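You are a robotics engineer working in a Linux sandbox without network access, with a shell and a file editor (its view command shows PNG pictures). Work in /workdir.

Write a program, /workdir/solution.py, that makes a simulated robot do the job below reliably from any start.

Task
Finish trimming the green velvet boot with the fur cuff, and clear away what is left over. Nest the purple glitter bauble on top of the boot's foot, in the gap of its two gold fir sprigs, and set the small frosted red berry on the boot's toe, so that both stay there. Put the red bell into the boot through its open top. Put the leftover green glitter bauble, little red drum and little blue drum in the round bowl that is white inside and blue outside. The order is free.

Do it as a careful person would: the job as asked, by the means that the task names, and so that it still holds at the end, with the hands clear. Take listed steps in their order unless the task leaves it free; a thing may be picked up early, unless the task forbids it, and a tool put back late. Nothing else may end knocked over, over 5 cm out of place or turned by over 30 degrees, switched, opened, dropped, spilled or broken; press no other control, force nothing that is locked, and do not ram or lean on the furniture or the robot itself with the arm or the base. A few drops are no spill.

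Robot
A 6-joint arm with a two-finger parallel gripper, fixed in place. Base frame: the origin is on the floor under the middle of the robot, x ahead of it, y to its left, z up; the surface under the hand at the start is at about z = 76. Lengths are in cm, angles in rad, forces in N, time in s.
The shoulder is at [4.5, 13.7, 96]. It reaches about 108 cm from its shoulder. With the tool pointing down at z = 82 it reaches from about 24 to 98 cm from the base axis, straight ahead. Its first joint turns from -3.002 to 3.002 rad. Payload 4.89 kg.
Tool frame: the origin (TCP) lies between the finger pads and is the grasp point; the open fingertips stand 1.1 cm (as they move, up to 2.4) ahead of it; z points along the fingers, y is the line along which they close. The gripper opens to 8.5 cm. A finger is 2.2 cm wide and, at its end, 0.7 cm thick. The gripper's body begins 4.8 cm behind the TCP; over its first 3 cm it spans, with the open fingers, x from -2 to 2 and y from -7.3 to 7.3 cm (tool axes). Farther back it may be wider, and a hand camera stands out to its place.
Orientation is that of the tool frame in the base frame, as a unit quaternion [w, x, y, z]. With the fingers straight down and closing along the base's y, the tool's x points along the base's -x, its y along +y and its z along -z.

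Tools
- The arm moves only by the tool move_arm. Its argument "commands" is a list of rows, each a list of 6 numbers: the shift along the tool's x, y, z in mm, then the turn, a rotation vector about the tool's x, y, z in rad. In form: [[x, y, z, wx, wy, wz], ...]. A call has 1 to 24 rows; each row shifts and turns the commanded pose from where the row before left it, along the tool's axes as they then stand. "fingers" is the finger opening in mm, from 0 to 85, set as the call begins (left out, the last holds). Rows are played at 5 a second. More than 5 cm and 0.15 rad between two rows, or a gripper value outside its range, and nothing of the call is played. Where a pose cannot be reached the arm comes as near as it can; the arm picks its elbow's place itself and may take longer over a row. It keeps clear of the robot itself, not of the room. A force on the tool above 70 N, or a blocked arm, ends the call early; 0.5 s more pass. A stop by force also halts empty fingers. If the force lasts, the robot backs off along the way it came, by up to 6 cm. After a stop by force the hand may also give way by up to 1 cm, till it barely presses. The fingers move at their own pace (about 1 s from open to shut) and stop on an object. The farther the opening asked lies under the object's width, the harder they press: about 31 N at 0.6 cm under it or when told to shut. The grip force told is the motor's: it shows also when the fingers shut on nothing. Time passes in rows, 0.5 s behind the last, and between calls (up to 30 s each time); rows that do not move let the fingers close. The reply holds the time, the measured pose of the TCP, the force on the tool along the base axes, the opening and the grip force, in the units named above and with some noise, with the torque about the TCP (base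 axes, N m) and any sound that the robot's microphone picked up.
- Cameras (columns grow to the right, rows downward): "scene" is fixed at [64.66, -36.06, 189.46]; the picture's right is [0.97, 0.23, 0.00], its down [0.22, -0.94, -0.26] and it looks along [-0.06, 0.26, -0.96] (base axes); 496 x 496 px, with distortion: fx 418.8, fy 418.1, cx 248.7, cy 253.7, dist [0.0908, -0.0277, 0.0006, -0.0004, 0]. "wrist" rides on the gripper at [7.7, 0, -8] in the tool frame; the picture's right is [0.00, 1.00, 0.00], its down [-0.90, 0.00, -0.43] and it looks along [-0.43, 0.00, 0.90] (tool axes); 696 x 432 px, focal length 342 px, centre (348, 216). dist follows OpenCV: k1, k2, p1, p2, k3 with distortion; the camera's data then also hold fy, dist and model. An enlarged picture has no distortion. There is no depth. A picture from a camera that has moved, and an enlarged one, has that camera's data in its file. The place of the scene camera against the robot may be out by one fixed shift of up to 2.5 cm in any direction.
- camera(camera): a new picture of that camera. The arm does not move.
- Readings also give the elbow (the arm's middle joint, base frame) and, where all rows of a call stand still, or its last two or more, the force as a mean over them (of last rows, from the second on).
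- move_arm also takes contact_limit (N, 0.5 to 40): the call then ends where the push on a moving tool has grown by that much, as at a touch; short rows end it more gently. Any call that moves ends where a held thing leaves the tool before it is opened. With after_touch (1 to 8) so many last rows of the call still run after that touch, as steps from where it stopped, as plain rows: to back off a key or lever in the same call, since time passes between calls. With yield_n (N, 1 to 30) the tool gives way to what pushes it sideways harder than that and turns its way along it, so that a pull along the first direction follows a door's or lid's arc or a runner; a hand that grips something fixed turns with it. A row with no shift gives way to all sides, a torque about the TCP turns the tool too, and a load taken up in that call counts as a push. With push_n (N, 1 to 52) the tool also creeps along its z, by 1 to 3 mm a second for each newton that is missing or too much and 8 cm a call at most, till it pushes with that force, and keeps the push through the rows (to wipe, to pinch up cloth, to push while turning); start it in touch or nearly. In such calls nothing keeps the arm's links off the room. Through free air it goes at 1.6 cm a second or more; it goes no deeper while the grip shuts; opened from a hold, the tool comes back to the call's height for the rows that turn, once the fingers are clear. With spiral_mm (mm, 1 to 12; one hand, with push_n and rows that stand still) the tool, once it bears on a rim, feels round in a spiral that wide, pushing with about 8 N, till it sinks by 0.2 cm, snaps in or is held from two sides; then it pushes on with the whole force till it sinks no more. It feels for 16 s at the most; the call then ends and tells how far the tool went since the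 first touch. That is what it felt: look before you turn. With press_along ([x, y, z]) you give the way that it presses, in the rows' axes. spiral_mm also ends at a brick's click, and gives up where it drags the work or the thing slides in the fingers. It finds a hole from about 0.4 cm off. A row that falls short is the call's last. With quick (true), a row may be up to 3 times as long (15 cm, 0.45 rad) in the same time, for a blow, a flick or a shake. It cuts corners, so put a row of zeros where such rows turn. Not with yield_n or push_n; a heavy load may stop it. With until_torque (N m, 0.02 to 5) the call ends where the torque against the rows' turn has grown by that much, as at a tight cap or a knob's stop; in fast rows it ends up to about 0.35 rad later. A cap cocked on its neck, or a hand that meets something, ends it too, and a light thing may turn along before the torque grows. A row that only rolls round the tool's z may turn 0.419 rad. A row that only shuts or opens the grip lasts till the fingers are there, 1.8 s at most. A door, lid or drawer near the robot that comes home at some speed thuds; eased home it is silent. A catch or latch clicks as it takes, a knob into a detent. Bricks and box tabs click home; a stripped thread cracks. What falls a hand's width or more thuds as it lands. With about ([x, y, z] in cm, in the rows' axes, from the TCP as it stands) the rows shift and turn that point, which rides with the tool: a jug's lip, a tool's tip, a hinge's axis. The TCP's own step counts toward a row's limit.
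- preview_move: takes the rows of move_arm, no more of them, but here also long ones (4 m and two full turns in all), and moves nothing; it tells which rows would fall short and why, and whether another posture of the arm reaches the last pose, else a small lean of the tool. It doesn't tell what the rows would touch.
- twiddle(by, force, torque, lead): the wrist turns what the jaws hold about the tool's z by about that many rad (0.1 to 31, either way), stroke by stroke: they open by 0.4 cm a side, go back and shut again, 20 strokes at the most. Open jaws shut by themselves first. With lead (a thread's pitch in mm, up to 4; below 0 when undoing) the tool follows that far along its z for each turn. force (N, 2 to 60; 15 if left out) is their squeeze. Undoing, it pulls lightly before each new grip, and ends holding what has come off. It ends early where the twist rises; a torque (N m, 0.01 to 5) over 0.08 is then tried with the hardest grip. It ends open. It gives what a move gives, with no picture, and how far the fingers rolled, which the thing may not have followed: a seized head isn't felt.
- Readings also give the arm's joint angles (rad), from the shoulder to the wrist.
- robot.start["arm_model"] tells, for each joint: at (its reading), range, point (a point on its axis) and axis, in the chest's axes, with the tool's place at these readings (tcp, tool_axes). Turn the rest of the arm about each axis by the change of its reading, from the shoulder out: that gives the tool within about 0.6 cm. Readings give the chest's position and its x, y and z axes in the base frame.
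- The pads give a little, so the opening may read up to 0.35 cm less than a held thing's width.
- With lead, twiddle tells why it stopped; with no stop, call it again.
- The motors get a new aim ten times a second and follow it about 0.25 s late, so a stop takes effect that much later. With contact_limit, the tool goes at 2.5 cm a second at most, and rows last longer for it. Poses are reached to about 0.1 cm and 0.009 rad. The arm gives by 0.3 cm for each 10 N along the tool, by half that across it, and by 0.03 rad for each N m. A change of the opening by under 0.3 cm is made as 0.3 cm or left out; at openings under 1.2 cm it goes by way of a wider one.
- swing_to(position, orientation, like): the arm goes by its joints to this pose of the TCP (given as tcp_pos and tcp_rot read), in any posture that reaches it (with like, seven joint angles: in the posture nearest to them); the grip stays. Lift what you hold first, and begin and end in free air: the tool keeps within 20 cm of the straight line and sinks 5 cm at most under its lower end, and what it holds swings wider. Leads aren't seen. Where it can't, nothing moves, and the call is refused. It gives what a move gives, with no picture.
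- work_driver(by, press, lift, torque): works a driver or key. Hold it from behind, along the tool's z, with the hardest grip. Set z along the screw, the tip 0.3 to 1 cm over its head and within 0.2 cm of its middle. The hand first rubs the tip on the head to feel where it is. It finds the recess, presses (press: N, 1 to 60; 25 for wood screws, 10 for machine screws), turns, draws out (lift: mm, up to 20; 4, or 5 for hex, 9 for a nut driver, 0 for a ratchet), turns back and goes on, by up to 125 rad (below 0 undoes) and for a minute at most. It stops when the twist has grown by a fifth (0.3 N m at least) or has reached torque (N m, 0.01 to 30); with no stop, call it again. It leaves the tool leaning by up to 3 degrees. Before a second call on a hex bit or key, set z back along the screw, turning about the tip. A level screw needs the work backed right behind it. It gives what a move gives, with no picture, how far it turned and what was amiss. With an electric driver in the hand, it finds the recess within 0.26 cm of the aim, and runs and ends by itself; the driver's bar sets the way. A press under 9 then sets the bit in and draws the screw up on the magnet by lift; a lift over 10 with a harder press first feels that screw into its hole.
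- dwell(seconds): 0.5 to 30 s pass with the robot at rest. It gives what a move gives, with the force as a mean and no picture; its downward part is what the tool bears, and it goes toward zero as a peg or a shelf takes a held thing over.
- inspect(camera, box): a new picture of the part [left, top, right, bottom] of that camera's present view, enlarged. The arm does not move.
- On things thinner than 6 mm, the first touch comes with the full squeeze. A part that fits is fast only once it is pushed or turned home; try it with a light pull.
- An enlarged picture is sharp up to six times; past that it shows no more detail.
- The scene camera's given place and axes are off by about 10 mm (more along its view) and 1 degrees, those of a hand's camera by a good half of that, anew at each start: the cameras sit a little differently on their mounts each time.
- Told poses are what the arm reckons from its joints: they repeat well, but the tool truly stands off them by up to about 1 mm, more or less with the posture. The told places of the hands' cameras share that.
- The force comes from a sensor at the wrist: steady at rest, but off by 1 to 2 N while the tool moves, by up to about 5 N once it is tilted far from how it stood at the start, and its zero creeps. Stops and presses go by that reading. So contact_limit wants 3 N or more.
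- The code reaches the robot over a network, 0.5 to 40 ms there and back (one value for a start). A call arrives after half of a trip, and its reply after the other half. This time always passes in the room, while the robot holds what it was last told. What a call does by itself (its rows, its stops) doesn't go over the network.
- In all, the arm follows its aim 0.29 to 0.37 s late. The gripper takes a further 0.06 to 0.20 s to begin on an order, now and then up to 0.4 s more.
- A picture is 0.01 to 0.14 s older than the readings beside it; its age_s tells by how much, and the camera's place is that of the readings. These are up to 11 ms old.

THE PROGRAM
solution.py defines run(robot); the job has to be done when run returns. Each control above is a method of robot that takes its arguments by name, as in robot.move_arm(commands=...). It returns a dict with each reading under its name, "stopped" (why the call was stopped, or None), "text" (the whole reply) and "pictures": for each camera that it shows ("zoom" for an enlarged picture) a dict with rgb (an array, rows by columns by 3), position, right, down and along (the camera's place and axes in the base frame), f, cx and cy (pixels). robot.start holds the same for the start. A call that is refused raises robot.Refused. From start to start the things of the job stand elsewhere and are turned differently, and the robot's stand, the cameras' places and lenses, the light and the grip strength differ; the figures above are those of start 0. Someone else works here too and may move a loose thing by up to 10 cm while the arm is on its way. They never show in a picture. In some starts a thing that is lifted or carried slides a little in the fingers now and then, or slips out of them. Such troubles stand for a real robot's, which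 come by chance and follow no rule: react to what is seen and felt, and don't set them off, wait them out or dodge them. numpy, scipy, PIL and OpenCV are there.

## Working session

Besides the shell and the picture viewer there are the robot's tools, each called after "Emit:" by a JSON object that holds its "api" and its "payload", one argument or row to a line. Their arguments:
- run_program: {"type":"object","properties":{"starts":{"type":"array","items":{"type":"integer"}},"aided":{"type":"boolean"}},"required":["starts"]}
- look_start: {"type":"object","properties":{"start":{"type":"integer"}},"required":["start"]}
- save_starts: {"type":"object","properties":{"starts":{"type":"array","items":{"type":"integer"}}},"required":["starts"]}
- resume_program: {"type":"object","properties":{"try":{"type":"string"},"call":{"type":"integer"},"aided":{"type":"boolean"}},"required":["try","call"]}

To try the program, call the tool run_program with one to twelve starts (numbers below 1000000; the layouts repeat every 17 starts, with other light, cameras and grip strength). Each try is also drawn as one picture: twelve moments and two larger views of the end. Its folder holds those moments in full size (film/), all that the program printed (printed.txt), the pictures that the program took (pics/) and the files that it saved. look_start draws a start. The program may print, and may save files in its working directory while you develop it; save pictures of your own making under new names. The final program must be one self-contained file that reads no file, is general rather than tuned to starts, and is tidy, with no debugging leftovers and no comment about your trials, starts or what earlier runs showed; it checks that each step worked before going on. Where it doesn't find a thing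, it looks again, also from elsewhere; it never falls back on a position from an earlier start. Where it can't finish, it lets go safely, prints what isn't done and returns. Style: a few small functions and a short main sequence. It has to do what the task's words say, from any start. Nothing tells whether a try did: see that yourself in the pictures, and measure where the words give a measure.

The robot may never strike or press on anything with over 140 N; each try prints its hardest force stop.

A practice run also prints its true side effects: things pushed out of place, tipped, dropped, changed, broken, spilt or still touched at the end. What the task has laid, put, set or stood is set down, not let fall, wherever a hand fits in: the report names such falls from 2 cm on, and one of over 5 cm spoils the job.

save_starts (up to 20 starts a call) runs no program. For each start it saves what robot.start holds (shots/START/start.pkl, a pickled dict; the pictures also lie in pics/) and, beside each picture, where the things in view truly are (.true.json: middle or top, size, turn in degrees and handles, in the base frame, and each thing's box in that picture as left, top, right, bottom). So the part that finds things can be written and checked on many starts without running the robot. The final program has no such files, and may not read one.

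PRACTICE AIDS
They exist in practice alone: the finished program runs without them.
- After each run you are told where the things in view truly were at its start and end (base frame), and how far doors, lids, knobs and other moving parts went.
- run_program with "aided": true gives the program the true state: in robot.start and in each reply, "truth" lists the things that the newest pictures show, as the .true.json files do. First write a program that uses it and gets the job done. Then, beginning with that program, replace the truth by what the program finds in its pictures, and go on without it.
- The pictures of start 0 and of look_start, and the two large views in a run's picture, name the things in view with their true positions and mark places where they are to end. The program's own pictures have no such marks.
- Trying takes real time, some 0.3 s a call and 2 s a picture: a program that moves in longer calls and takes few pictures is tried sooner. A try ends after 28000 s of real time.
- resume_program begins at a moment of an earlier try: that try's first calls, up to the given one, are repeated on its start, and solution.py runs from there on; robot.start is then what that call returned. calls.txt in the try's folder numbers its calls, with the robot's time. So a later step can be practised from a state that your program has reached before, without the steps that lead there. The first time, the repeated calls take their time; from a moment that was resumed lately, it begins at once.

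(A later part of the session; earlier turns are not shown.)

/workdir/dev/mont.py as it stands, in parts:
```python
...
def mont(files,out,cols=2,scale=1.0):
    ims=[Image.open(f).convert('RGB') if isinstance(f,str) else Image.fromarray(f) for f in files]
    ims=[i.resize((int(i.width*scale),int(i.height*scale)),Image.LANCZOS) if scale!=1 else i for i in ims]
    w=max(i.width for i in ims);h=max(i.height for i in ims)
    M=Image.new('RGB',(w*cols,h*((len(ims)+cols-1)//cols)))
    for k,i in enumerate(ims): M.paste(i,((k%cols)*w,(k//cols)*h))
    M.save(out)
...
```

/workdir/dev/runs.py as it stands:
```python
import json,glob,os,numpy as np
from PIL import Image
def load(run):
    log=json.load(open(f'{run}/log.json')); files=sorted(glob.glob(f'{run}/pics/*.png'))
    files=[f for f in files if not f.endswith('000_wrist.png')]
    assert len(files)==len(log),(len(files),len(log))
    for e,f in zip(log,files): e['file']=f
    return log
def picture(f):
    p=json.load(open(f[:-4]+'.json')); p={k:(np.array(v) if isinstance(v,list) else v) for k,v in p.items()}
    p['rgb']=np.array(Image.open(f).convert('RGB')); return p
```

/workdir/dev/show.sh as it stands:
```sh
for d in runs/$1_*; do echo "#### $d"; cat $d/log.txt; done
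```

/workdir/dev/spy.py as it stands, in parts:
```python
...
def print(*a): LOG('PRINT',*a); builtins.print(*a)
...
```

```bash
cd /workdir && sh dev/show.sh 011
```

```text
#### runs/011_start0
survey [] [0.37 0.47 0.9 ] [ 0.26  0.06 -0.19]
== bell 23 25.1
PRINT bell: the grip missed
  set 34 lean 0.56 gap 9.0 z 78.9
  STOP 37 stopped in row 7: the force on the tool changed by as much as was asked; the commanded pose now lies on the ro [100.73, -33.39, 78.92] [-0.8, -0.8, 1.9] 3.6
== bell 41 54.8
  held [ 0.   -0.    2.03] w 2.0 30.9 lean 0.57 gap 9.0
  STOP 55 stopped in row 4: the held thing left the tool; the commanded pose is now the measured one [90.67, -15.4, 96.66] [-0.8, -1.4, 1.3] 0.0
  TEXT 55 heard: thud
PRINT bell: stopped in row 4: the held thing left the tool; the commanded pose is now the measured one
  done bell False  67
== bell 67 84.5
  find bell [65.15 22.32 77.7 ] err 0.41 0 calls 67 83
PRINT bell: the grip missed
  set 90 lean 0.0 gap 0.65 z 78.9
  STOP 93 stopped in row 7: the force on the tool changed by as much as was asked; the commanded pose now lies on the ro [64.23, 22.2, 78.88] [0.9, 0.2, 1.1] 3.88
== bell 97 115.5
  held [0.  0.  1.7] w 2.44 30.5 lean 0.0 gap 0.44
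  set 115 lean 0.0 gap 0.94 z 88.4
== red drum 128 155.8
  held [0.  0.  1.6] w 2.16 30.7 lean 0.01 gap 9.0
  set 146 lean 0.0 gap 9.0 z 79.7
  STOP 149 stopped in row 7: the force on the tool changed by as much as was asked; the commanded pose now lies on the ro [31.11, -16.4, 79.75] [0.6, -0.2, 2.0] 2.16
== blue drum 156 191.3
  held [0.  0.  1.6] w 2.16 31.1 lean 0.0 gap 8.59
  set 174 lean 0.0 gap 8.59 z 79.7
  STOP 177 stopped in row 7: the force on the tool changed by as much as was asked; the commanded pose now lies on the ro [33.63, -18.05, 79.67] [0.7, 0.5, 1.3] 2.16
== green bauble 184 222.1
  held [0.  0.  1.6] w 2.96 30.4 lean 0.01 gap 5.74
  set 202 lean 0.0 gap 5.74 z 80.2
  STOP 205 stopped in row 7: the force on the tool changed by as much as was asked; the commanded pose now lies on the ro [33.78, -14.99, 80.4] [-0.2, -1.3, 2.1] 2.96
== purple bauble 212 256.6
  held [-0.   0.   1.7] w 3.0 30.7 lean 0.08 gap 7.77
  in hand [0.02 0.   1.82] [0.02 0.07 1.69]
  set 232 lean 0.0 gap 0.3 z 85.3
  done purple bauble True [ 5.07  0.23 83.5 ] 242
== berry 242 301.6
  held [0.   0.   1.85] w 1.6 31.1 lean 0.01 gap 9.0
  set 260 lean 0.08 gap 0.38 z 84.6
  STOP 262 stopped in row 1: the force on the tool changed by as much as was asked; the commanded pose now lies on the ro [93.3, 1.46, 86.08] [-0.1, 0.0, 0.5] 1.6
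  find boot [88.98  7.8   5.36] err 0.02 -0.8 calls 265 307
  done berry True [ 6.75 -1.36 82.8 ] 308
  done bell False  383
  done purple bauble False  470
  done berry False  545
== bell 545 552.9
PRINT bell: the bell is nowhere to be seen
== purple bauble 638 608.8
  held [-0.    0.    1.79] w 3.0 30.5 lean 0.32 gap 0.29
  in hand [0.07 0.   2.09] [ 0.14 -0.06  1.99]
  set 658 lean 0.32 gap 0.54 z 85.5
  done purple bauble False  746
== purple bauble 746 713.3
  held [-0.   0.   1.7] w 2.96 31.4 lean 0.09 gap 0.06
  in hand [-0.08  0.    1.78] [-0.03  0.04  1.62]
  set 766 lean 0.08 gap 0.33 z 85.3
  done purple bauble False  854
== purple bauble 854 829.6
  held [-0.   -0.    1.74] w 3.0 31.3 lean 0.4 gap 0.16
  in hand [-0.06 -0.    1.88] [ 0.01 -0.03  1.72]
  set 873 lean 0.4 gap 0.61 z 85.3
  find boot [88.98  7.67  5.37] err 0.13 -0.5 calls 879 906
  done purple bauble True [ 4.19  0.34 83.5 ] 907
== berry 907 880.0
  STOP 917 stopped in row 1: the force on the tool changed by as much as was asked; the commanded pose now lies on the ro [92.01, 1.53, 86.92] [0.0, 0.2, 1.2] 3.72
PRINT berry: the fingers met something
== berry 919 894.9
  STOP 929 stopped in row 1: the force on the tool changed by as much as was asked; the commanded pose now lies on the ro [91.65, 1.8, 87.09] [0.1, -0.5, 1.3] 3.72
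PRINT berry: the fingers met something
== berry 931 908.7
  STOP 941 stopped in row 1: the force on the tool changed by as much as was asked; the commanded pose now lies on the ro [91.94, 1.64, 85.42] [-0.1, -0.1, 0.1] 3.68
PRINT berry: the fingers met something
== berry 943 922.4
  held [0.   0.   1.85] w 1.68 31.1 lean 0.0 gap -0.33
  set 962 lean 0.0 gap 0.45 z 84.6
  STOP 965 stopped in row 7: the force on the tool changed by as much as was asked; the commanded pose now lies on the ro [93.19, 1.49, 84.66] [0.7, -0.3, 0.8] 1.68
  find boot [88.93  7.82  5.36] err 0.08 0.1 calls 968 995
  done berry True [ 7.49 -0.41 82.8 ] 996
  find boot [89.    7.8   5.36] err 0.0 0.1 calls 996 1023
  find boot [88.9   7.77  5.36] err 0.1 0.1 calls 1039 1066
  done purple bauble True [ 3.77  0.27 83.5 ] 1067
  find boot [88.93  7.82  5.36] err 0.08 0.1 calls 1067 1094
  done berry True [ 7.5  -0.45 82.8 ] 1095
PRINT Done: the boot is trimmed and the leftovers are in the bowl.
#### runs/011_start4
survey [] [ 0.09 -0.32  0.7 ] [0.53 0.04 0.1 ]
== bell 23 25.0
  held [0.  0.  1.7] w 2.4 37.7 lean 0.0 gap 5.4
  set 41 lean 0.0 gap 0.94 z 88.4
  TEXT 45 heard: thud
== red drum 54 64.5
  held [0.  0.  1.6] w 2.2 37.5 lean 0.0 gap 2.31
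  set 72 lean 0.0 gap 2.31 z 79.7
  STOP 75 stopped in row 7: the force on the tool changed by as much as was asked; the commanded pose now lies on the ro [33.04, -25.48, 79.65] [-0.1, -0.3, -0.1] 2.2
== blue drum 82 98.2
  held [0.  0.  1.6] w 2.16 37.7 lean 0.01 gap 6.73
  set 100 lean 0.0 gap 6.73 z 79.7
  STOP 103 stopped in row 7: the force on the tool changed by as much as was asked; the commanded pose now lies on the ro [35.19, -27.44, 79.7] [0.4, -0.2, 0.5] 2.16
== green bauble 110 130.9
  held [0.  0.  1.6] w 2.96 37.6 lean 0.01 gap 9.0
  set 128 lean 0.0 gap 9.0 z 80.2
  STOP 131 stopped in row 7: the force on the tool changed by as much as was asked; the commanded pose now lies on the ro [35.97, -24.55, 80.32] [-0.8, -1.1, 1.4] 2.96
== purple bauble 138 164.2
  TEXT 139 would fall short: row 3, 4 (row 3: the arm would meet the robot's body; short by 2.9 cm and 0.035 rad; no clear posture reaches the last pose from here; it does
  TEXT 140 would fall short: row 3, 4 (row 3: the arm would meet the robot's body; short by 2.5 cm and 0.052 rad; no clear posture reaches the last pose from here; it does
  held [ 0.  -0.   1.7] w 2.96 37.7 lean 0.16 gap 9.0
  in hand [-0.03 -0.    1.74] [ 0.   -0.06  1.81]
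  set 159 lean 0.32 gap 0.56 z 85.1
  STOP 162 stopped in row 7: the force on the tool changed by as much as was asked; the commanded pose now lies on the ro [81.77, 1.55, 85.18] [1.1, -0.3, 1.0] 2.96
  done purple bauble True [ 4.57  0.42 83.5 ] 169
== berry 169 204.0
  held [0.   0.   1.85] w 1.64 38.1 lean 0.01 gap 9.0
  set 187 lean 0.0 gap 0.79 z 84.6
  STOP 190 stopped in row 7: the force on the tool changed by as much as was asked; the commanded pose now lies on the ro [78.69, 1.37, 84.7] [0.6, -0.1, 0.7] 1.64
  find boot [85.71  4.5   3.62] err 0.01 0.5 calls 193 220
  done berry True [ 7.7  -0.39 82.8 ] 221
  find boot [85.69  4.48  3.62] err 0.03 0.1 calls 221 248
  find boot [85.71  4.5   3.62] err 0.01 0.5 calls 264 291
  done purple bauble True [ 4.28  0.38 83.5 ] 292
  find boot [85.71  4.5   3.62] err 0.01 0.5 calls 292 319
  done berry True [ 7.71 -0.39 82.8 ] 320
PRINT Done: the boot is trimmed and the leftovers are in the bowl.
```

```bash
cd /workdir && python - <<'E'
import sys; sys.path.insert(0,'dev')
from runs import *; from mont import mont
L=load('runs/011_start0')
S=[e for e in L if 105<e['n']<116 or 222<=e['n']<=268]
print([(e['n'],e['label']) for e in S])
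mont([e['file'] for e in S if e['n'] in (109,113,114,224,225,226,231,232,240,241,242,255,259,260,267,268)],'view/t.png',3,0.7)
E
```

```text
[(106, 'after bell'), (112, 'find boot'), (115, 'after boot'), (222, 'after purple bauble'), (228, 'find boot'), (229, 'after boot'), (232, 'after boot'), (241, 'find boot'), (242, 'after boot'), (245, 'find berry'), (246, 'find berry'), (247, 'after berry'), (251, 'after berry'), (257, 'find boot'), (260, 'after boot'), (268, 'find boot')]
```

View /workdir/view/t.png

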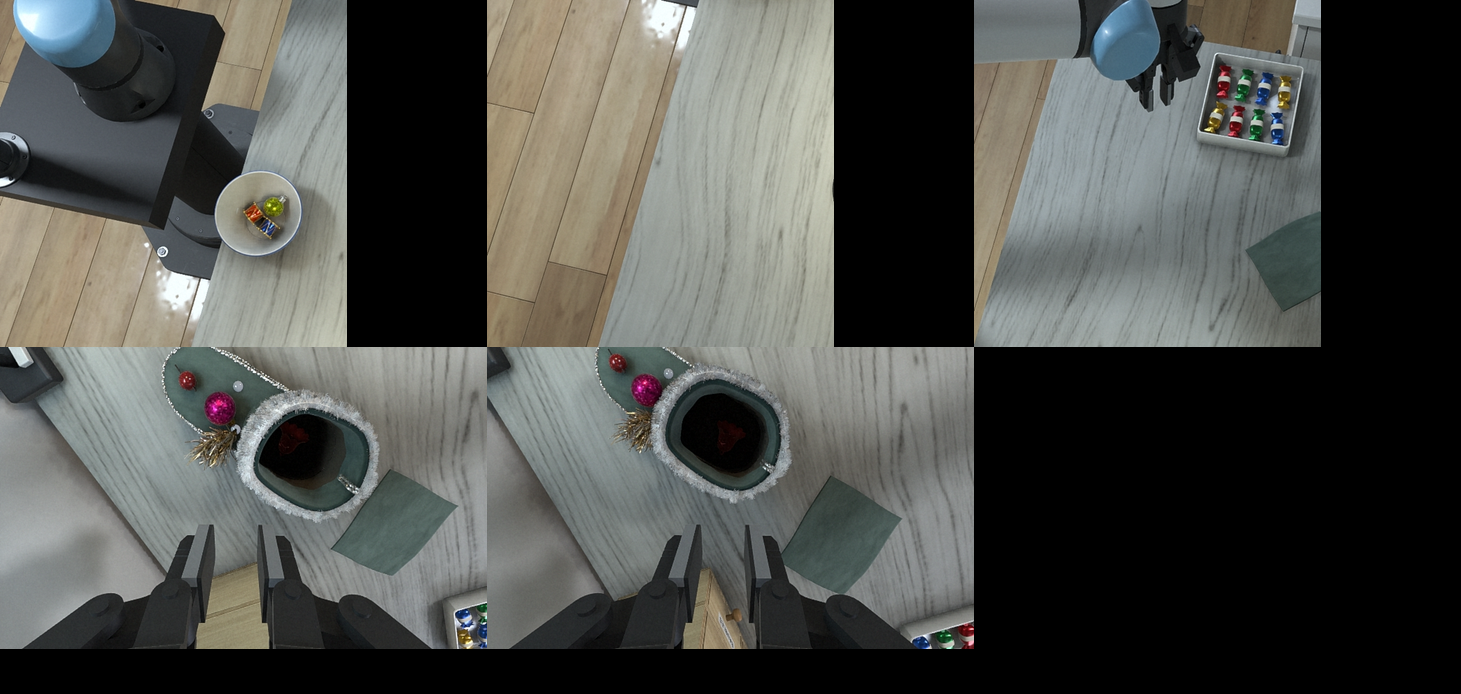

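```bash
cd /workdir && sed -i "s#files=sorted(glob.glob(f'{run}/pics/\*.png'))#files=sorted(glob.glob(f'{run}/pics/*.png'),key=lambda f:(int(os.path.basename(f).split('_')[0]),f))#; s#f.endswith('000_wrist.png')#f.endswith('/000_wrist.png')#" dev/runs.py && python - <<'E'
import sys; sys.path.insert(0,'dev')
from runs import *; from mont import mont
L=load('runs/011_start0')
print([(e['n'],os.path.basename(e['file'])) for e in L if 18<e['n']<116])
mont([e['file'] for e in L if e['n'] in (112,115,228,232,241,257,260,268)]+[[e for e in L if e['label']=='find boot'][0]['file']],'view/t.png',3,0.7)
E
```

```text
[(20, '023_wrist.png'), (23, '026_wrist.png'), (26, '030_wrist.png'), (27, '031_zoom.png'), (28, '032_zoom.png'), (32, '037_wrist.png'), (44, '052_wrist.png'), (45, '053_zoom.png'), (46, '054_zoom.png'), (50, '059_wrist.png'), (59, '070_wrist.png'), (62, '073_wrist.png'), (63, '074_zoom.png'), (66, '078_wrist.png'), (67, '079_zoom.png'), (70, '082_wrist.png'), (71, '083_zoom.png'), (72, '084_zoom.png'), (73, '085_zoom.png'), (74, '086_zoom.png'), (75, '087_zoom.png'), (76, '088_zoom.png'), (77, '089_zoom.png'), (78, '090_zoom.png'), (79, '091_zoom.png'), (82, '095_wrist.png'), (83, '096_zoom.png'), (84, '097_zoom.png'), (88, '102_wrist.png'), (100, '116_wrist.png'), (101, '117_zoom.png'), (102, '118_zoom.png'), (106, '123_wrist.png'), (112, '131_wrist.png'), (115, '134_wrist.png')]
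```

View /workdir/view/t.png

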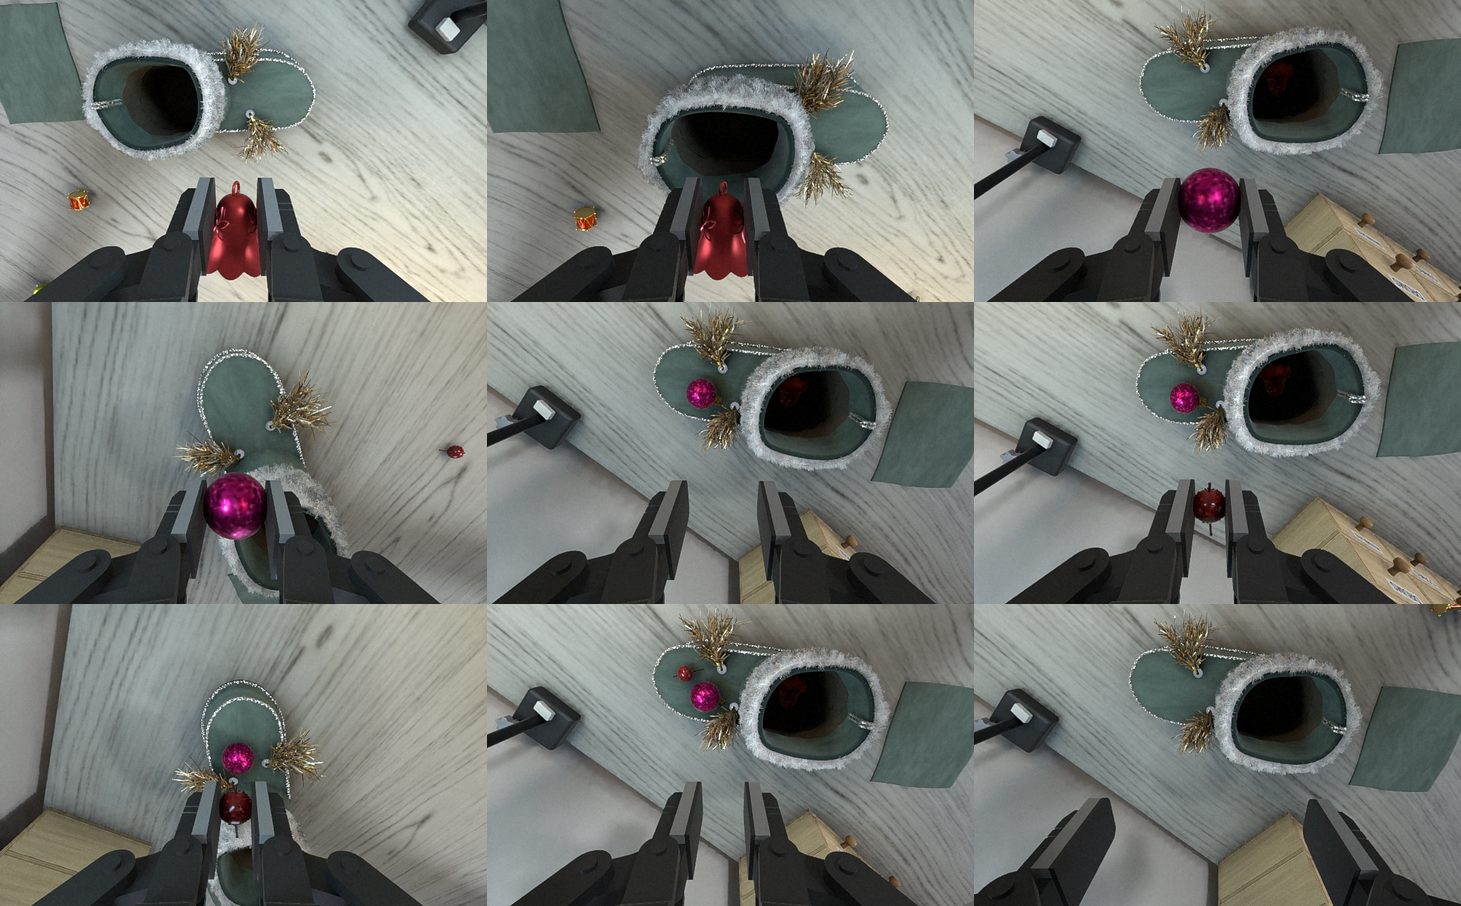

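```bash
cd /workdir && python - <<'E'
import sys; sys.path.insert(0,'dev')
from runs import *; from mont import mont
L=load('runs/011_start0')
prev=None
for e in L:
    t={(x['name'][:6],tuple(x['centre'])) for x in e['truth'] if x['name'] in('glitter bauble','frosted craft berry') and x['centre'][2]>80}
    if t and t!=prev and e['n']>230: print(e['n'],sorted(t)); prev=t
f=lambda n:[e['file'] for e in L if e['n']>=n][0]
mont([f(n) for n in (28,32,50,84,88,106)]+[[e['file'] for e in L if e['label'].startswith('after') and a<e['n']<b][-1] for a,b in ((638,648),(650,659),(746,756),(760,767),(854,864),(866,874))],'view/t.png',3,0.7)
E
```

```text
232 [('glitte', (92.0, 4.8, 94.1))]
241 [('glitte', (92.2, 4.3, 83.6))]
257 [('froste', (92.4, 7.5, 98.4)), ('glitte', (92.2, 4.3, 83.6))]
260 [('froste', (93.4, 1.0, 94.1)), ('glitte', (92.2, 4.3, 83.6))]
268 [('froste', (91.7, 1.8, 82.7)), ('glitte', (92.1, 4.8, 83.5))]
654 [('froste', (91.7, 1.8, 82.7)), ('glitte', (92.2, 7.2, 98.1))]
658 [('froste', (91.7, 1.8, 82.7)), ('glitte', (92.5, 1.5, 93.7))]
667 [('froste', (91.7, 1.8, 82.7)), ('glitte', (92.0, 4.9, 83.5))]
762 [('froste', (91.7, 1.8, 82.7)), ('glitte', (92.2, 7.5, 98.4))]
766 [('froste', (91.7, 1.8, 82.7)), ('glitte', (92.3, 5.6, 94.2))]
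775 [('froste', (91.7, 1.8, 82.7)), ('glitte', (92.1, 4.2, 83.6))]
869 [('froste', (91.7, 1.8, 82.7)), ('glitte', (87.8, 2.9, 98.3))]
873 [('froste', (91.7, 1.8, 82.7)), ('glitte', (92.3, 0.5, 94.0))]
882 [('froste', (91.7, 1.8, 82.7)), ('glitte', (91.8, 4.9, 83.6))]
946 [('froste', (91.6, 1.7, 82.7)), ('glitte', (91.4, 5.2, 83.5))]
958 [('froste', (88.0, 2.7, 98.1)), ('glitte', (91.4, 5.2, 83.5))]
962 [('froste', (93.2, 1.1, 93.5)), ('glitte', (91.4, 5.2, 83.5))]
971 [('froste', (93.3, 1.2, 82.7)), ('glitte', (91.4, 5.2, 83.5))]
```

View /workdir/view/t.png

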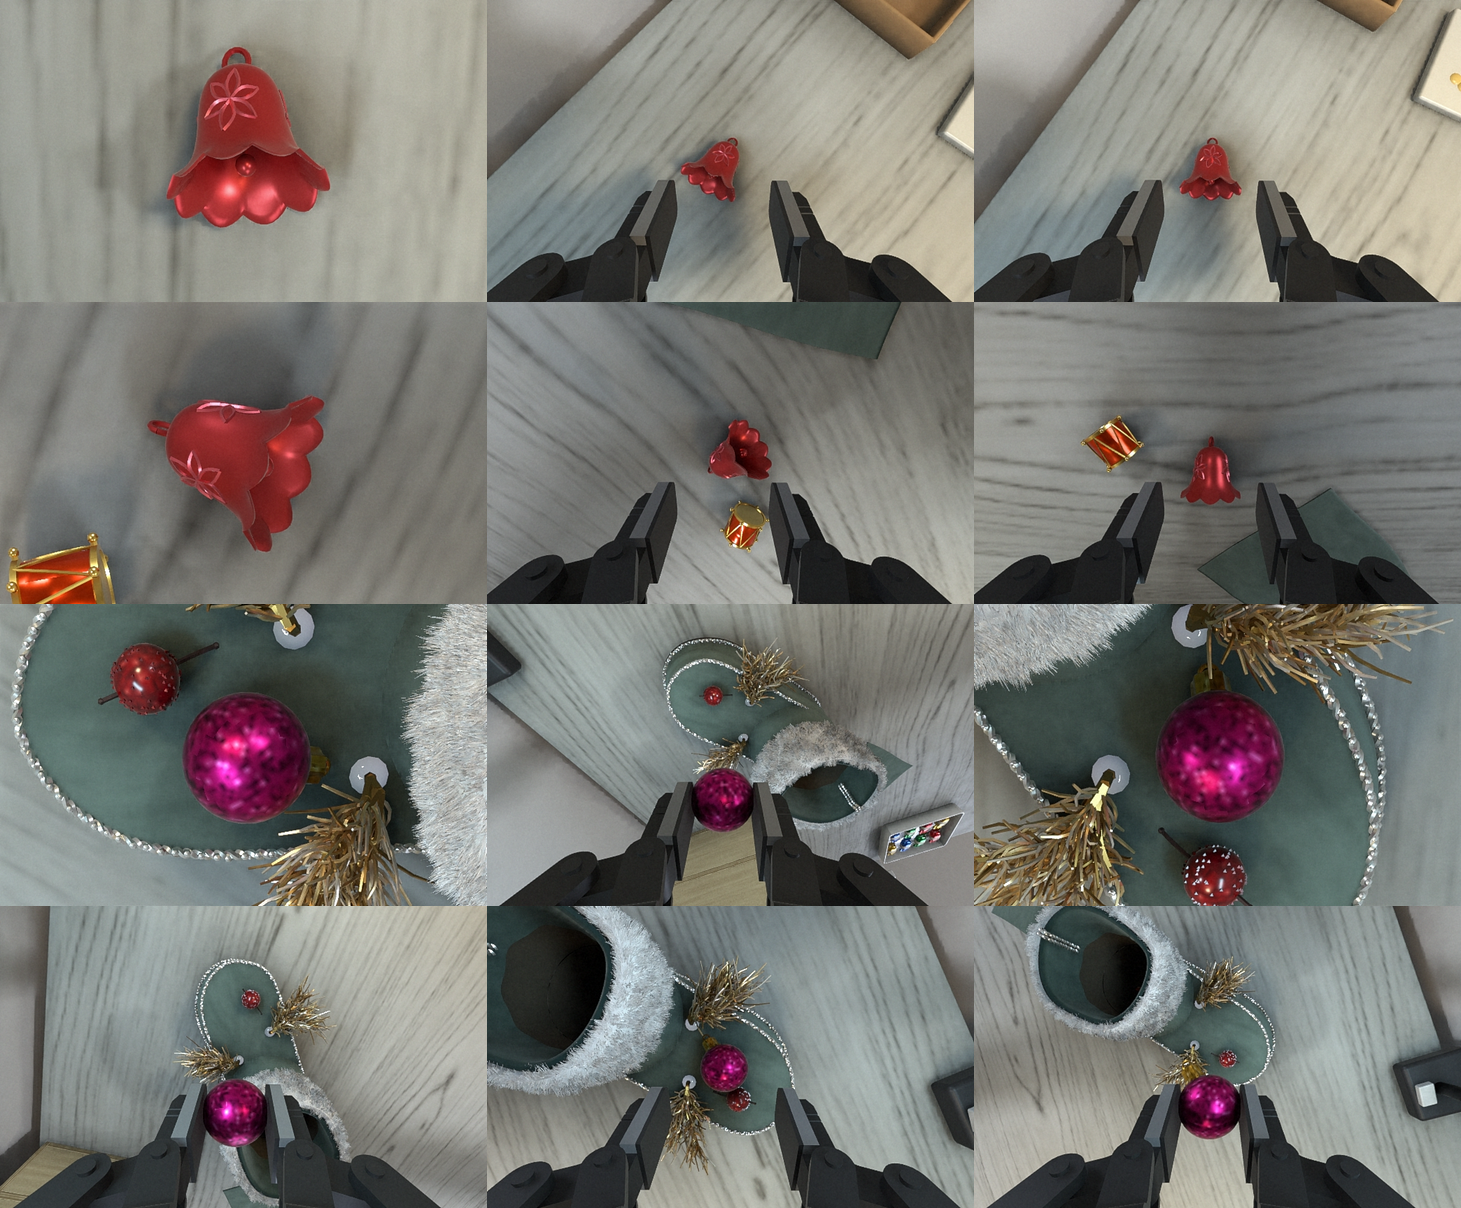

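```bash
cd /workdir && sed -n 1,400p dev/main.py
```

```text
"""Trims the velvet boot with bauble, berry and bell, and puts the leftover ornaments in the bowl.

The scene camera tells roughly where things are; the hand camera, calibrated on the table's grain,
measures each thing before it is touched and checks it once it has been set down. Lengths are in cm.
"""
from collections import namedtuple
from functools import cached_property
from itertools import combinations

import cv2
import numpy as np
from scipy.ndimage import map_coordinates
from scipy.optimize import least_squares
from scipy.spatial.transform import Rotation

UP = np.array([0.0, 0.0, 1.0])
SHOULDER = np.array([6.0, 0.0, 96.0])
CAMERA = np.array([7.7, 0.0, -8.0])
TABLE = 76.0
TRAVEL = TABLE + 19.5

# Heights of the bowl's floor and brim, and of the boot's foot and rim.
HOLLOW, BRIM, FOOT, RIM = TABLE + 0.8, TABLE + 5.5, TABLE + 6.0, TABLE + 13.0

# The boot in its own frame, x toward the toe; the sprigs' corners have their height over the foot.
GAP, TOE, MOUTH = (4.1, 0.2, FOOT), (7.0, -0.4, FOOT), (-4.9, -0.15, RIM)
GLUE = [(1.58, 1.45), (3.27, -2.17)]
CORD = [(0, -4.02), (2, -4.03), (6, -3.97), (7, -3.92), (8, -3.75), (9, -3.15), (9.5, -2.5), (9.95, -1.5),
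        (10.12, -0.4), (9.75, 0.8), (9, 1.8), (8, 2.5), (7, 2.9), (6, 3.2), (5, 3.33), (4, 3.35)]
OPENING = [(-0.2, 0), (-0.3, 1), (-0.65, 2), (-1.4, 2.9), (-3, 3.35), (-5, 3.6), (-7, 3.45), (-8.3, 2.7), (-9.1, 1.6),
           (-9.3, -1), (-8.7, -2.3), (-7.7, -3.5), (-6, -4.05), (-4, -3.9), (-2.2, -3.6), (-1, -2.6), (-0.4, -1.3)]
SPRIGS = ([(1.6, 1.3, 0.6), (2.7, 1.6, 1.3), (3.55, 2.6, 2.6), (3.7, 3.7, 2.9), (3.6, 3, 1), (4.9, 6, 2), (1, 3, 2.7)],
          [(3.1, -1.8, 0.4), (3.3, -2.5, 1.15), (4.9, -2.9, 1.2), (5.7, -3.3, 1), (6.8, -6, 2.2), (2.7, -5.5, 2.6)])

# Turned shapes: radii along the axis, and the (pitch, height) at which they can come to rest.
BELL = [(1.45, 0.15), (0.6, 0.7), (-0.25, 1.05), (-1.6, 1.25), (-2.1, 1.85)], [(-0.4, 1.15), (np.pi / 2, 2.1)]
DRUM = [(-1.05, 1.4), (-0.85, 1.4), (-0.8, 1.1), (0.8, 1.1), (0.85, 1.4), (1.05, 1.4)], [(0, 1.25), (np.pi / 2, 1.1)]

# A colour is a range of hues and a least saturation; area is that of a thing's coloured patch, fill the
# share of its disc that has the colour, width what the fingers hold and depth how far past its middle they go.
GOLD, BLUE, VIVID = (24, 52, 0.42), (208, 255, 0.3), (0, 360, 0.42)
Kind = namedtuple("Kind", "colour area fill radius height width depth shape")
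KINDS = {"bell": Kind((-12, 9, 0.42), 8.0, 0.65, 2.2, 1.7, 2.4, 0.7, BELL),
         "red drum": Kind((7, 24, 0.6), 3.5, 0.36, 1.7, 1.25, 2.4, 0.8, DRUM),
         "blue drum": Kind(BLUE, 3.4, 0.3, 1.7, 1.25, 2.4, 0.8, DRUM),
         "green bauble": Kind((52, 80, 0.45), 6.3, 1.0, 1.5, 1.5, 3.0, 0.8, None),
         "purple bauble": Kind((-55, -14, 0.42), 6.3, 1.0, 1.5, 1.5, 3.0, 0.7, None),
         "berry": Kind((-12, 12, 0.42), 1.75, 0.95, 0.8, 0.8, 1.6, 0.55, None)}


class Trouble(Exception):
    """A step did not work out."""


class Missing(Trouble):
    """A thing is nowhere to be seen."""


# ---------------------------------------------------------------- geometry

def wrap(angle):
    return (angle + np.pi) % (2 * np.pi) - np.pi


def heading(v):
    return np.arctan2(v[..., 1], v[..., 0])


def level(angle):
    return np.stack([np.cos(angle), np.sin(angle), np.zeros_like(angle)], -1)


def spin(angle):
    return Rotation.from_rotvec(np.multiply.outer(angle, UP)).as_matrix()


def apart(a, b):
    """Distance as seen from above."""
    return np.linalg.norm(np.subtract(a, b)[..., :2], axis=-1)


def at_height(point, z):
    return np.multiply(point, [1, 1, 0]) + z * UP


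def across(axis):
    """Two directions square to an axis and to each other."""
    return np.linalg.svd([axis])[2][1:]


def grid(*axes):
    return np.stack(np.meshgrid(*axes), -1).reshape(-1, len(axes))


def placed(points, pose):
    """Points of a thing's own frame in the base frame; pose is (x, y, yaw), or several of them."""
    origin = at_height(pose if np.ndim(pose) == 1 else pose[:, None], 0)
    return np.asarray(points, float) @ np.swapaxes(spin(pose[..., 2]), -1, -2) + origin


def within(point, pose):
    """A point of the base frame in a thing's own frame."""
    return (point - at_height(pose, 0)) @ spin(pose[2])


def oval(x, y, z, a, b, power=2.0, n=48):
    t = np.linspace(0, 2 * np.pi, n, endpoint=False)
    r = (abs(np.cos(t) / a) ** power + abs(np.sin(t) / b) ** power) ** (-1 / power)
    return level(t) * r[:, None] + [x, y, z]


def inset(outline, z, by):
    """The points of an anticlockwise outline at a height, moved inward."""
    points = np.c_[outline, np.full(len(outline), z)]
    return points + by * level(heading(np.gradient(points, axis=0)) + np.pi / 2)


def surface(name, place):
    """Points on a thing, for keeping the hand clear of it."""
    if name == "boot":
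        rings = [oval(0, -0.2, z, 10.3, 3.9, 2.8, 70) for z in (TABLE + 1, TABLE + 3.5, FOOT)]
        rings += [oval(-4.9, -0.15, z, 4.5, 3.7, 2.5, 56) for z in np.arange(FOOT + 1, RIM + 0.1, 1)]
        rings += [oval(-4.7, -0.1, RIM - z, 5.8, 4.8, 2.5, 56) for z in (4, 2.7, 1.4, 0.2)]
        sprigs = [np.linspace(a, b, 6) + FOOT * UP for corners in SPRIGS for a, b in combinations(corners, 2)]
        return placed(np.concatenate(rings + sprigs), place)
    if name == "bowl":
        rings = [oval(0, 0, TABLE + z, r, r) for r, z in ((4.3, 1.8), (5.6, 3.6), (6.45, 5.5))]
        return placed(np.concatenate(rings), place)
    dome = np.concatenate([oval(0, 0, np.sin(t), np.cos(t), np.cos(t), n=14) for t in (0, 0.6, 1.2)])
    return place + KINDS[name].radius * dome


# ---------------------------------------------------------------- pictures

def blur(image, sigma):
    return cv2.GaussianBlur(np.float32(image), (0, 0), sigma)


def morph(image, operation, radius):
    disc = cv2.getStructuringElement(cv2.MORPH_ELLIPSE, (2 * round(radius) + 1,) * 2)
    return cv2.morphologyEx(np.uint8(image) if image.dtype == bool else image, operation, disc)


def centroid(mask):
    moments = cv2.moments(mask)
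    return np.array([moments["m10"], moments["m01"]]) / max(moments["m00"], 1)


class Picture:
    """A picture with its camera; mount corrects the camera's told place and axes."""

    def __init__(self, data, mount=np.zeros(6)):
        axes = np.array([data["right"], data["down"], data["along"]], float).T
        self.origin = data["position"] + axes @ mount[:3]
        self.axes = axes @ Rotation.from_rotvec(mount[3:]).as_matrix()
        self.lens = np.array([[data["f"], 0, data["cx"] - 0.5], [0, data["f"], data["cy"] - 0.5], [0, 0, 1]])
        self.rgb = np.ascontiguousarray(data["rgb"])
        self.size = np.array(self.rgb.shape[1::-1])

    @cached_property
    def hsv(self):
        return np.moveaxis(cv2.cvtColor(np.float32(self.rgb / 255), cv2.COLOR_RGB2HSV), -1, 0)

    @cached_property
    def logs(self):
        """The logarithms of red, green and blue, whose differences hardly depend on the light."""
        return np.moveaxis(np.log(self.rgb + 12.0), -1, 0)

    def coloured(self, colour):
        (first, last, least), (hue, saturation, value) = colour, self.hsv
        return ((hue - first) % 360 < last - first) & (saturation > least) & (saturation * value > 0.07)

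    def pixels(self, points):
        q = (points - self.origin) @ self.axes @ self.lens.T
        return q[..., :2] / np.maximum(q[..., 2:], 0.1)

    def shows(self, points):
        return (abs(self.pixels(points) - self.size / 2) < self.size / 2).all(-1)

    def rays(self, pixels):
        rays = np.insert(np.asarray(pixels, float), 2, 1, -1) @ np.linalg.inv(self.lens).T @ self.axes.T
        return rays / np.linalg.norm(rays, axis=-1, keepdims=True)

    def on_level(self, pixels, z):
        rays = self.rays(pixels)
        return self.origin + rays * (z - self.origin[2]) / np.minimum(rays[..., 2:], -0.05)

    def scale(self, point):
        """Pixels to the centimetre at a point."""
        return self.lens[0, 0] / max((point - self.origin) @ self.axes[:, 2], 5)

    def sample(self, image, points):
        return map_coordinates(image, np.moveaxis(self.pixels(points), -1, 0)[::-1], order=1, mode="nearest")

    def drawn(self, *bodies):
        """The mask of convex bodies, each given by its corners."""
        mask = np.zeros(self.rgb.shape[:2], np.uint8)
        for corners in bodies:
            cv2.fillConvexPoly(mask, cv2.convexHull(np.int32(self.pixels(corners).round())), 1)
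        return mask


def stitched(tiles, size):
    """One picture from enlarged parts of a view, the first of them at the top left."""
    whole = Picture(dict(tiles[0], rgb=np.zeros((size, size, 3), np.uint8)))
    for tile in map(Picture, tiles):
        warp = whole.lens @ np.linalg.inv(tile.lens)
        cv2.warpAffine(tile.rgb, warp[:2], (size, size), whole.rgb, borderMode=cv2.BORDER_TRANSPARENT)
    return whole


def calibrated(shots):
    """The error of the hand camera's mount, from the table's grain as it shows in several pictures."""
    sift, pairs = cv2.SIFT_create(contrastThreshold=0.01), []
    views = [Picture(shot) for shot in shots]
    marks = [sift.detectAndCompute(cv2.cvtColor(view.rgb, cv2.COLOR_RGB2GRAY), None) for view in views]
    for i, j in combinations(range(len(shots)), 2):
        matches = cv2.BFMatcher().knnMatch(marks[i][1], marks[j][1], k=2)
        matches = [best for best, second in matches if best.distance < 0.8 * second.distance]
        a = np.reshape([marks[i][0][match.queryIdx].pt for match in matches], (-1, 2)) - 0.25
        b = np.reshape([marks[j][0][match.trainIdx].pt for match in matches], (-1, 2)) - 0.25
        agree = apart(views[i].on_level(a, TABLE), views[j].on_level(b, TABLE)) < 3
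        pairs.append((i, j, a[agree], b[agree]))

    def misfit(mount):
        seen = [Picture(shot, mount) for shot in shots]
        gaps = [seen[i].on_level(a, TABLE) - seen[j].on_level(b, TABLE) for i, j, a, b in pairs]
        return np.r_[np.concatenate(gaps)[:, :2].ravel(), mount * np.repeat([0.05, 3], 3)]

    mount = np.zeros(6)
    for scale in (0.5, 0.15, 0.05):
        mount = least_squares(misfit, mount, loss="cauchy", f_scale=scale).x
    return mount


# ---------------------------------------------------------------- finding the boot and the bowl

def boot_marks(view, unit, width):
    """What tells the boot at a sharpness: (image, points high in it, points low in it, their contrast)."""
    red, green, blue = (blur(channel, width * unit / 2) for channel in view.logs)
    light, fur = (red + green + blue) / 3, inset(OPENING, RIM, -min(0.5, 1.5 * width))
    cuff = (light, fur, inset(OPENING, RIM, 1.5 * width), 0.8)
    if width > 0.3:
        velvet, sprigs = inset(CORD, FOOT, 1.2), [(2.6, 4.2, FOOT + 1.5), (4.3, -4.3, FOOT + 1.5)]
        return [cuff, (red - green, sprigs, velvet[[4, 10]], 0.3), (green - red, velvet[2:14], fur[2:14], 0.15)]
    dots, around = (np.concatenate([oval(x, y, FOOT + 0.15, r, r, n=6) for x, y in GLUE])
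                    for r in (0.3, 0.4 + 1.5 * width))
    cord, beside = (inset(CORD, FOOT + 0.15, by) for by in (0, 0.2 + 1.5 * width))
    return [cuff, (light, np.r_[cord, dots], np.r_[beside, around], 0.6)]


def bowl_marks(view, unit, width):
    """What tells the bowl: a dark blue edge between its white inside and the table."""
    red, _, blue = view.logs
    blueness = blur(morph(blue - 1.5 * red, cv2.MORPH_DILATE, width * unit / 2), width * unit / 2)
    edge, inner, outer = (oval(0, 0, BRIM, r, r, n=24) for r in (6.5, 6.3 - 2 * width, 6.7 + 2 * width))
    return [(blueness, edge, inner, 0.3), (blueness, edge, outer, 0.2)]


def agreement(view, marks, poses):
    """How well all of a thing's marks show at each of the poses, up to 1."""
    fits = []
    for part in np.array_split(poses, len(poses) // 9000 + 1):
        cues = [np.tanh((view.sample(image, placed(high, part)) - view.sample(image, placed(low, part))) / contrast)
                for image, high, low, contrast in marks]
        cues = [cue.mean(1) - 0.5 * cue.std(1) for cue in cues]
        fits.extend((np.mean(cues, 0) + np.min(cues, 0)) / 2)
    return np.array(fits)


def poses_of(view, name, middle, span):
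    """Poses that the boot or the bowl may have within span of a place, as (doubt, pose)."""
    marks, turns, coarsest = (boot_marks, 1, 0.8) if name == "boot" else (bowl_marks, 0, 0.4)
    unit, finest = view.scale(at_height(middle, FOOT)), 0.2 if span > 30 else 0.1
    stages = [(width, marks(view, unit, width)) for width in (0.8, 0.4, 0.2, 0.1) if finest <= width <= coarsest]
    steps = np.arange(-span, span, 1.5 * coarsest)
    poses = grid(steps + middle[0], steps + middle[1], np.arange(1 + 23 * turns) * np.pi / 12)
    poses = poses[(abs(apart(poses, SHOULDER) - 65) < 47) & view.shows(at_height(poses, FOOT))]
    fits, found = agreement(view, stages[0][1], poses), []
    while len(poses) and len(found) < 6:
        best = poses[fits.argmax()]
        others = apart(poses, best) > 6
        poses, fits = poses[others], fits[others]
        for width, pairs in stages:
            steps = np.arange(-6, 7) * width / 4
            around = best + grid(steps, steps, np.unique(turns * steps / 4))
            fit = agreement(view, pairs, around)
            best = around[fit.argmax()]
        found.append((0.25 / max(fit.max(), 0.01), best))
    return found


# ---------------------------------------------------------------- finding the small things

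def patches_of(view, kind, resting_place):
    """Coloured patches that may be a thing of this kind, as (doubt, place)."""
    own, gold, vivid, found = view.coloured(kind.colour), view.coloured(GOLD), view.coloured(VIVID), []
    laced = kind.shape is DRUM
    joined = morph(own, cv2.MORPH_CLOSE, (0.45 if laced else 0.2) * view.scale(view.on_level(view.size / 2, TABLE)))
    _, _, boxes, middles = cv2.connectedComponentsWithStats(joined)
    rows, columns = np.indices(own.shape)
    for box, middle in zip(boxes[1:], middles[1:]):
        whole = box[4] > 20 and box[:2].min() > 0 and (box[:2] + box[2:4] < view.size).all()
        place = resting_place(view, middle, kind.height) if whole else None
        if place is None or not 15 < apart(place, SHOULDER) < 115:
            continue
        unit = view.scale(place)
        size = np.log(box[4] / unit ** 2 * (view.rays(middle) @ view.axes[:, 2]) / kind.area)
        if abs(size) < 1.3:
            r = np.hypot(columns - middle[0], rows - middle[1]) / unit
            body, ring = r < 0.9 * kind.radius, abs(r - kind.radius - 1.6) < 1
            doubt = abs(size) + abs(np.log((own[body].mean() + 0.1) / (kind.fill + 0.1)))
            doubt += 0.5 * abs(np.log(box[2] / box[3])) + (4 * own + 3 * vivid - 2 * gold)[ring].mean()
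            found.append((doubt + (gold[body].mean() < 0.004 if laced else gold[body].mean() > 0.1), place))
    return found


def outline_at(view, mask, point):
    """The outline of the largest piece of a mask close to a point."""
    unit, pixel = view.scale(point), view.pixels(point).tolist()
    outlines = cv2.findContours(morph(mask, cv2.MORPH_CLOSE, 0.1 * unit), cv2.RETR_EXTERNAL, cv2.CHAIN_APPROX_NONE)[0]
    outlines = [outline for outline in outlines if cv2.pointPolygonTest(outline, pixel, True) > -unit]
    if not outlines:
        raise Trouble("it is not where it was")
    return max(outlines, key=cv2.contourArea)


def sphere(view, outline):
    """The direction in which a ball shows, and its radius over its distance."""
    rays = view.rays(outline[:, 0])
    towards = rays.mean(0) / np.linalg.norm(rays.mean(0))
    middle, radius = cv2.minEnclosingCircle(np.float32(1000 * rays @ across(towards).T))
    return towards + np.divide(middle, 1000) @ across(towards), radius / 1000


def ball_pose(view, kind, place):
    """The middle of a bauble or berry, and the level direction in which its cap or stem sticks out."""
    direction, radius = sphere(view, outline_at(view, view.coloured(kind.colour), place))
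    distance = (place[2] - view.origin[2]) / direction[2]
    if abs(radius * distance / kind.radius - 1) > 0.22:
        raise Trouble("what lies there has the wrong size")
    middle, ways = view.origin + distance * direction, level(np.arange(72) * np.pi / 36)
    unit, light = view.scale(middle), view.logs.mean(0)
    detail = blur(abs(blur(light, 0.02 * unit) - blur(light, 0.06 * unit)), 0.1 * unit)
    shown = sum(view.sample(detail, middle + (kind.radius + out) * ways) for out in (0.35, 0.5, 0.65))
    return middle, ways[shown.argmax()]


def turned_pose(view, kind, place):
    """The middle and axis of a bell or drum, by the silhouette that fits best."""
    def silhouette(middle, axis):
        circle = oval(0, 0, 0, 1, 1, n=20)[:, :2] @ across(axis)
        rings = [middle + along * axis + radius * circle for along, radius in profile]
        return view.drawn(*map(np.concatenate, zip(rings, rings[1:])))

    (profile, rests), fits = kind.shape, []
    mask = view.coloured(kind.colour) | view.coloured(GOLD) & (kind.shape is DRUM)
    mask &= view.drawn(place + oval(0, 0, 0, kind.radius + 0.8, kind.radius + 0.8)) > 0
    seen = cv2.fillPoly(view.drawn(), [outline_at(view, mask, place)], 1)
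    for pitch, height in rests:
        for yaw in np.arange(0, 2 * np.pi, 0.06) if pitch < 1 else [0.0]:
            axis = np.cos(pitch) * level(yaw) + np.sin(pitch) * UP
            middle = view.on_level(centroid(seen), place[2] - kind.height + height)
            middle += middle - view.on_level(centroid(silhouette(middle, axis)), middle[2])
            drawn = silhouette(middle, axis)
            fits.append(((drawn & seen).sum() / (drawn | seen).sum(), middle, axis))
    overlap, middle, axis = max(fits, key=lambda fit: fit[0])
    if overlap < 0.6:
        raise Trouble("what lies there has the wrong shape")
    return middle, axis


def measured(view, kind, place):
    return (turned_pose if kind.shape else ball_pose)(view, kind, place)


def clutter(view, place):
    """Points on other coloured things near a place; what is broad and blue may be as tall as the glue gun."""
    unit, points = view.scale(place), []
    tall = morph(view.coloured(BLUE), cv2.MORPH_OPEN, 0.5 * unit)
    low = morph(view.coloured(VIVID) & ~view.coloured((15, 50, 0)), cv2.MORPH_OPEN, 0.15 * unit)
    for mask, heights in ((tall, (2, 4, 6, 8)), (low, (2,))):
        pixels = 6 * np.argwhere(mask[::6, ::6])[:, ::-1]
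        pixels = pixels[apart(view.on_level(pixels, place[2]), place) > 3]
        points += [view.on_level(pixels, TABLE + z) for z in heights]
    return np.concatenate(points)


# ---------------------------------------------------------------- the arm

def pointing(yaw, lean=(0.0, 0.0, 0.0)):
    """Fingers down, the camera behind them as seen along yaw, then leant by a rotation vector."""
    return Rotation.from_rotvec(lean).as_matrix() @ spin(yaw) @ np.diag([-1.0, 1.0, -1.0])


def orientations(yaw):
    """Tool orientations to choose from: all round from yaw, upright and leaning every way."""
    leans = [angle * level(yaw + way) for angle in np.arange(0.08, 0.7, 0.08) for way in np.arange(12) * np.pi / 6]
    return np.concatenate([pointing(yaw + np.arange(36) * np.pi / 18, lean) for lean in [np.zeros(3)] + leans])
```

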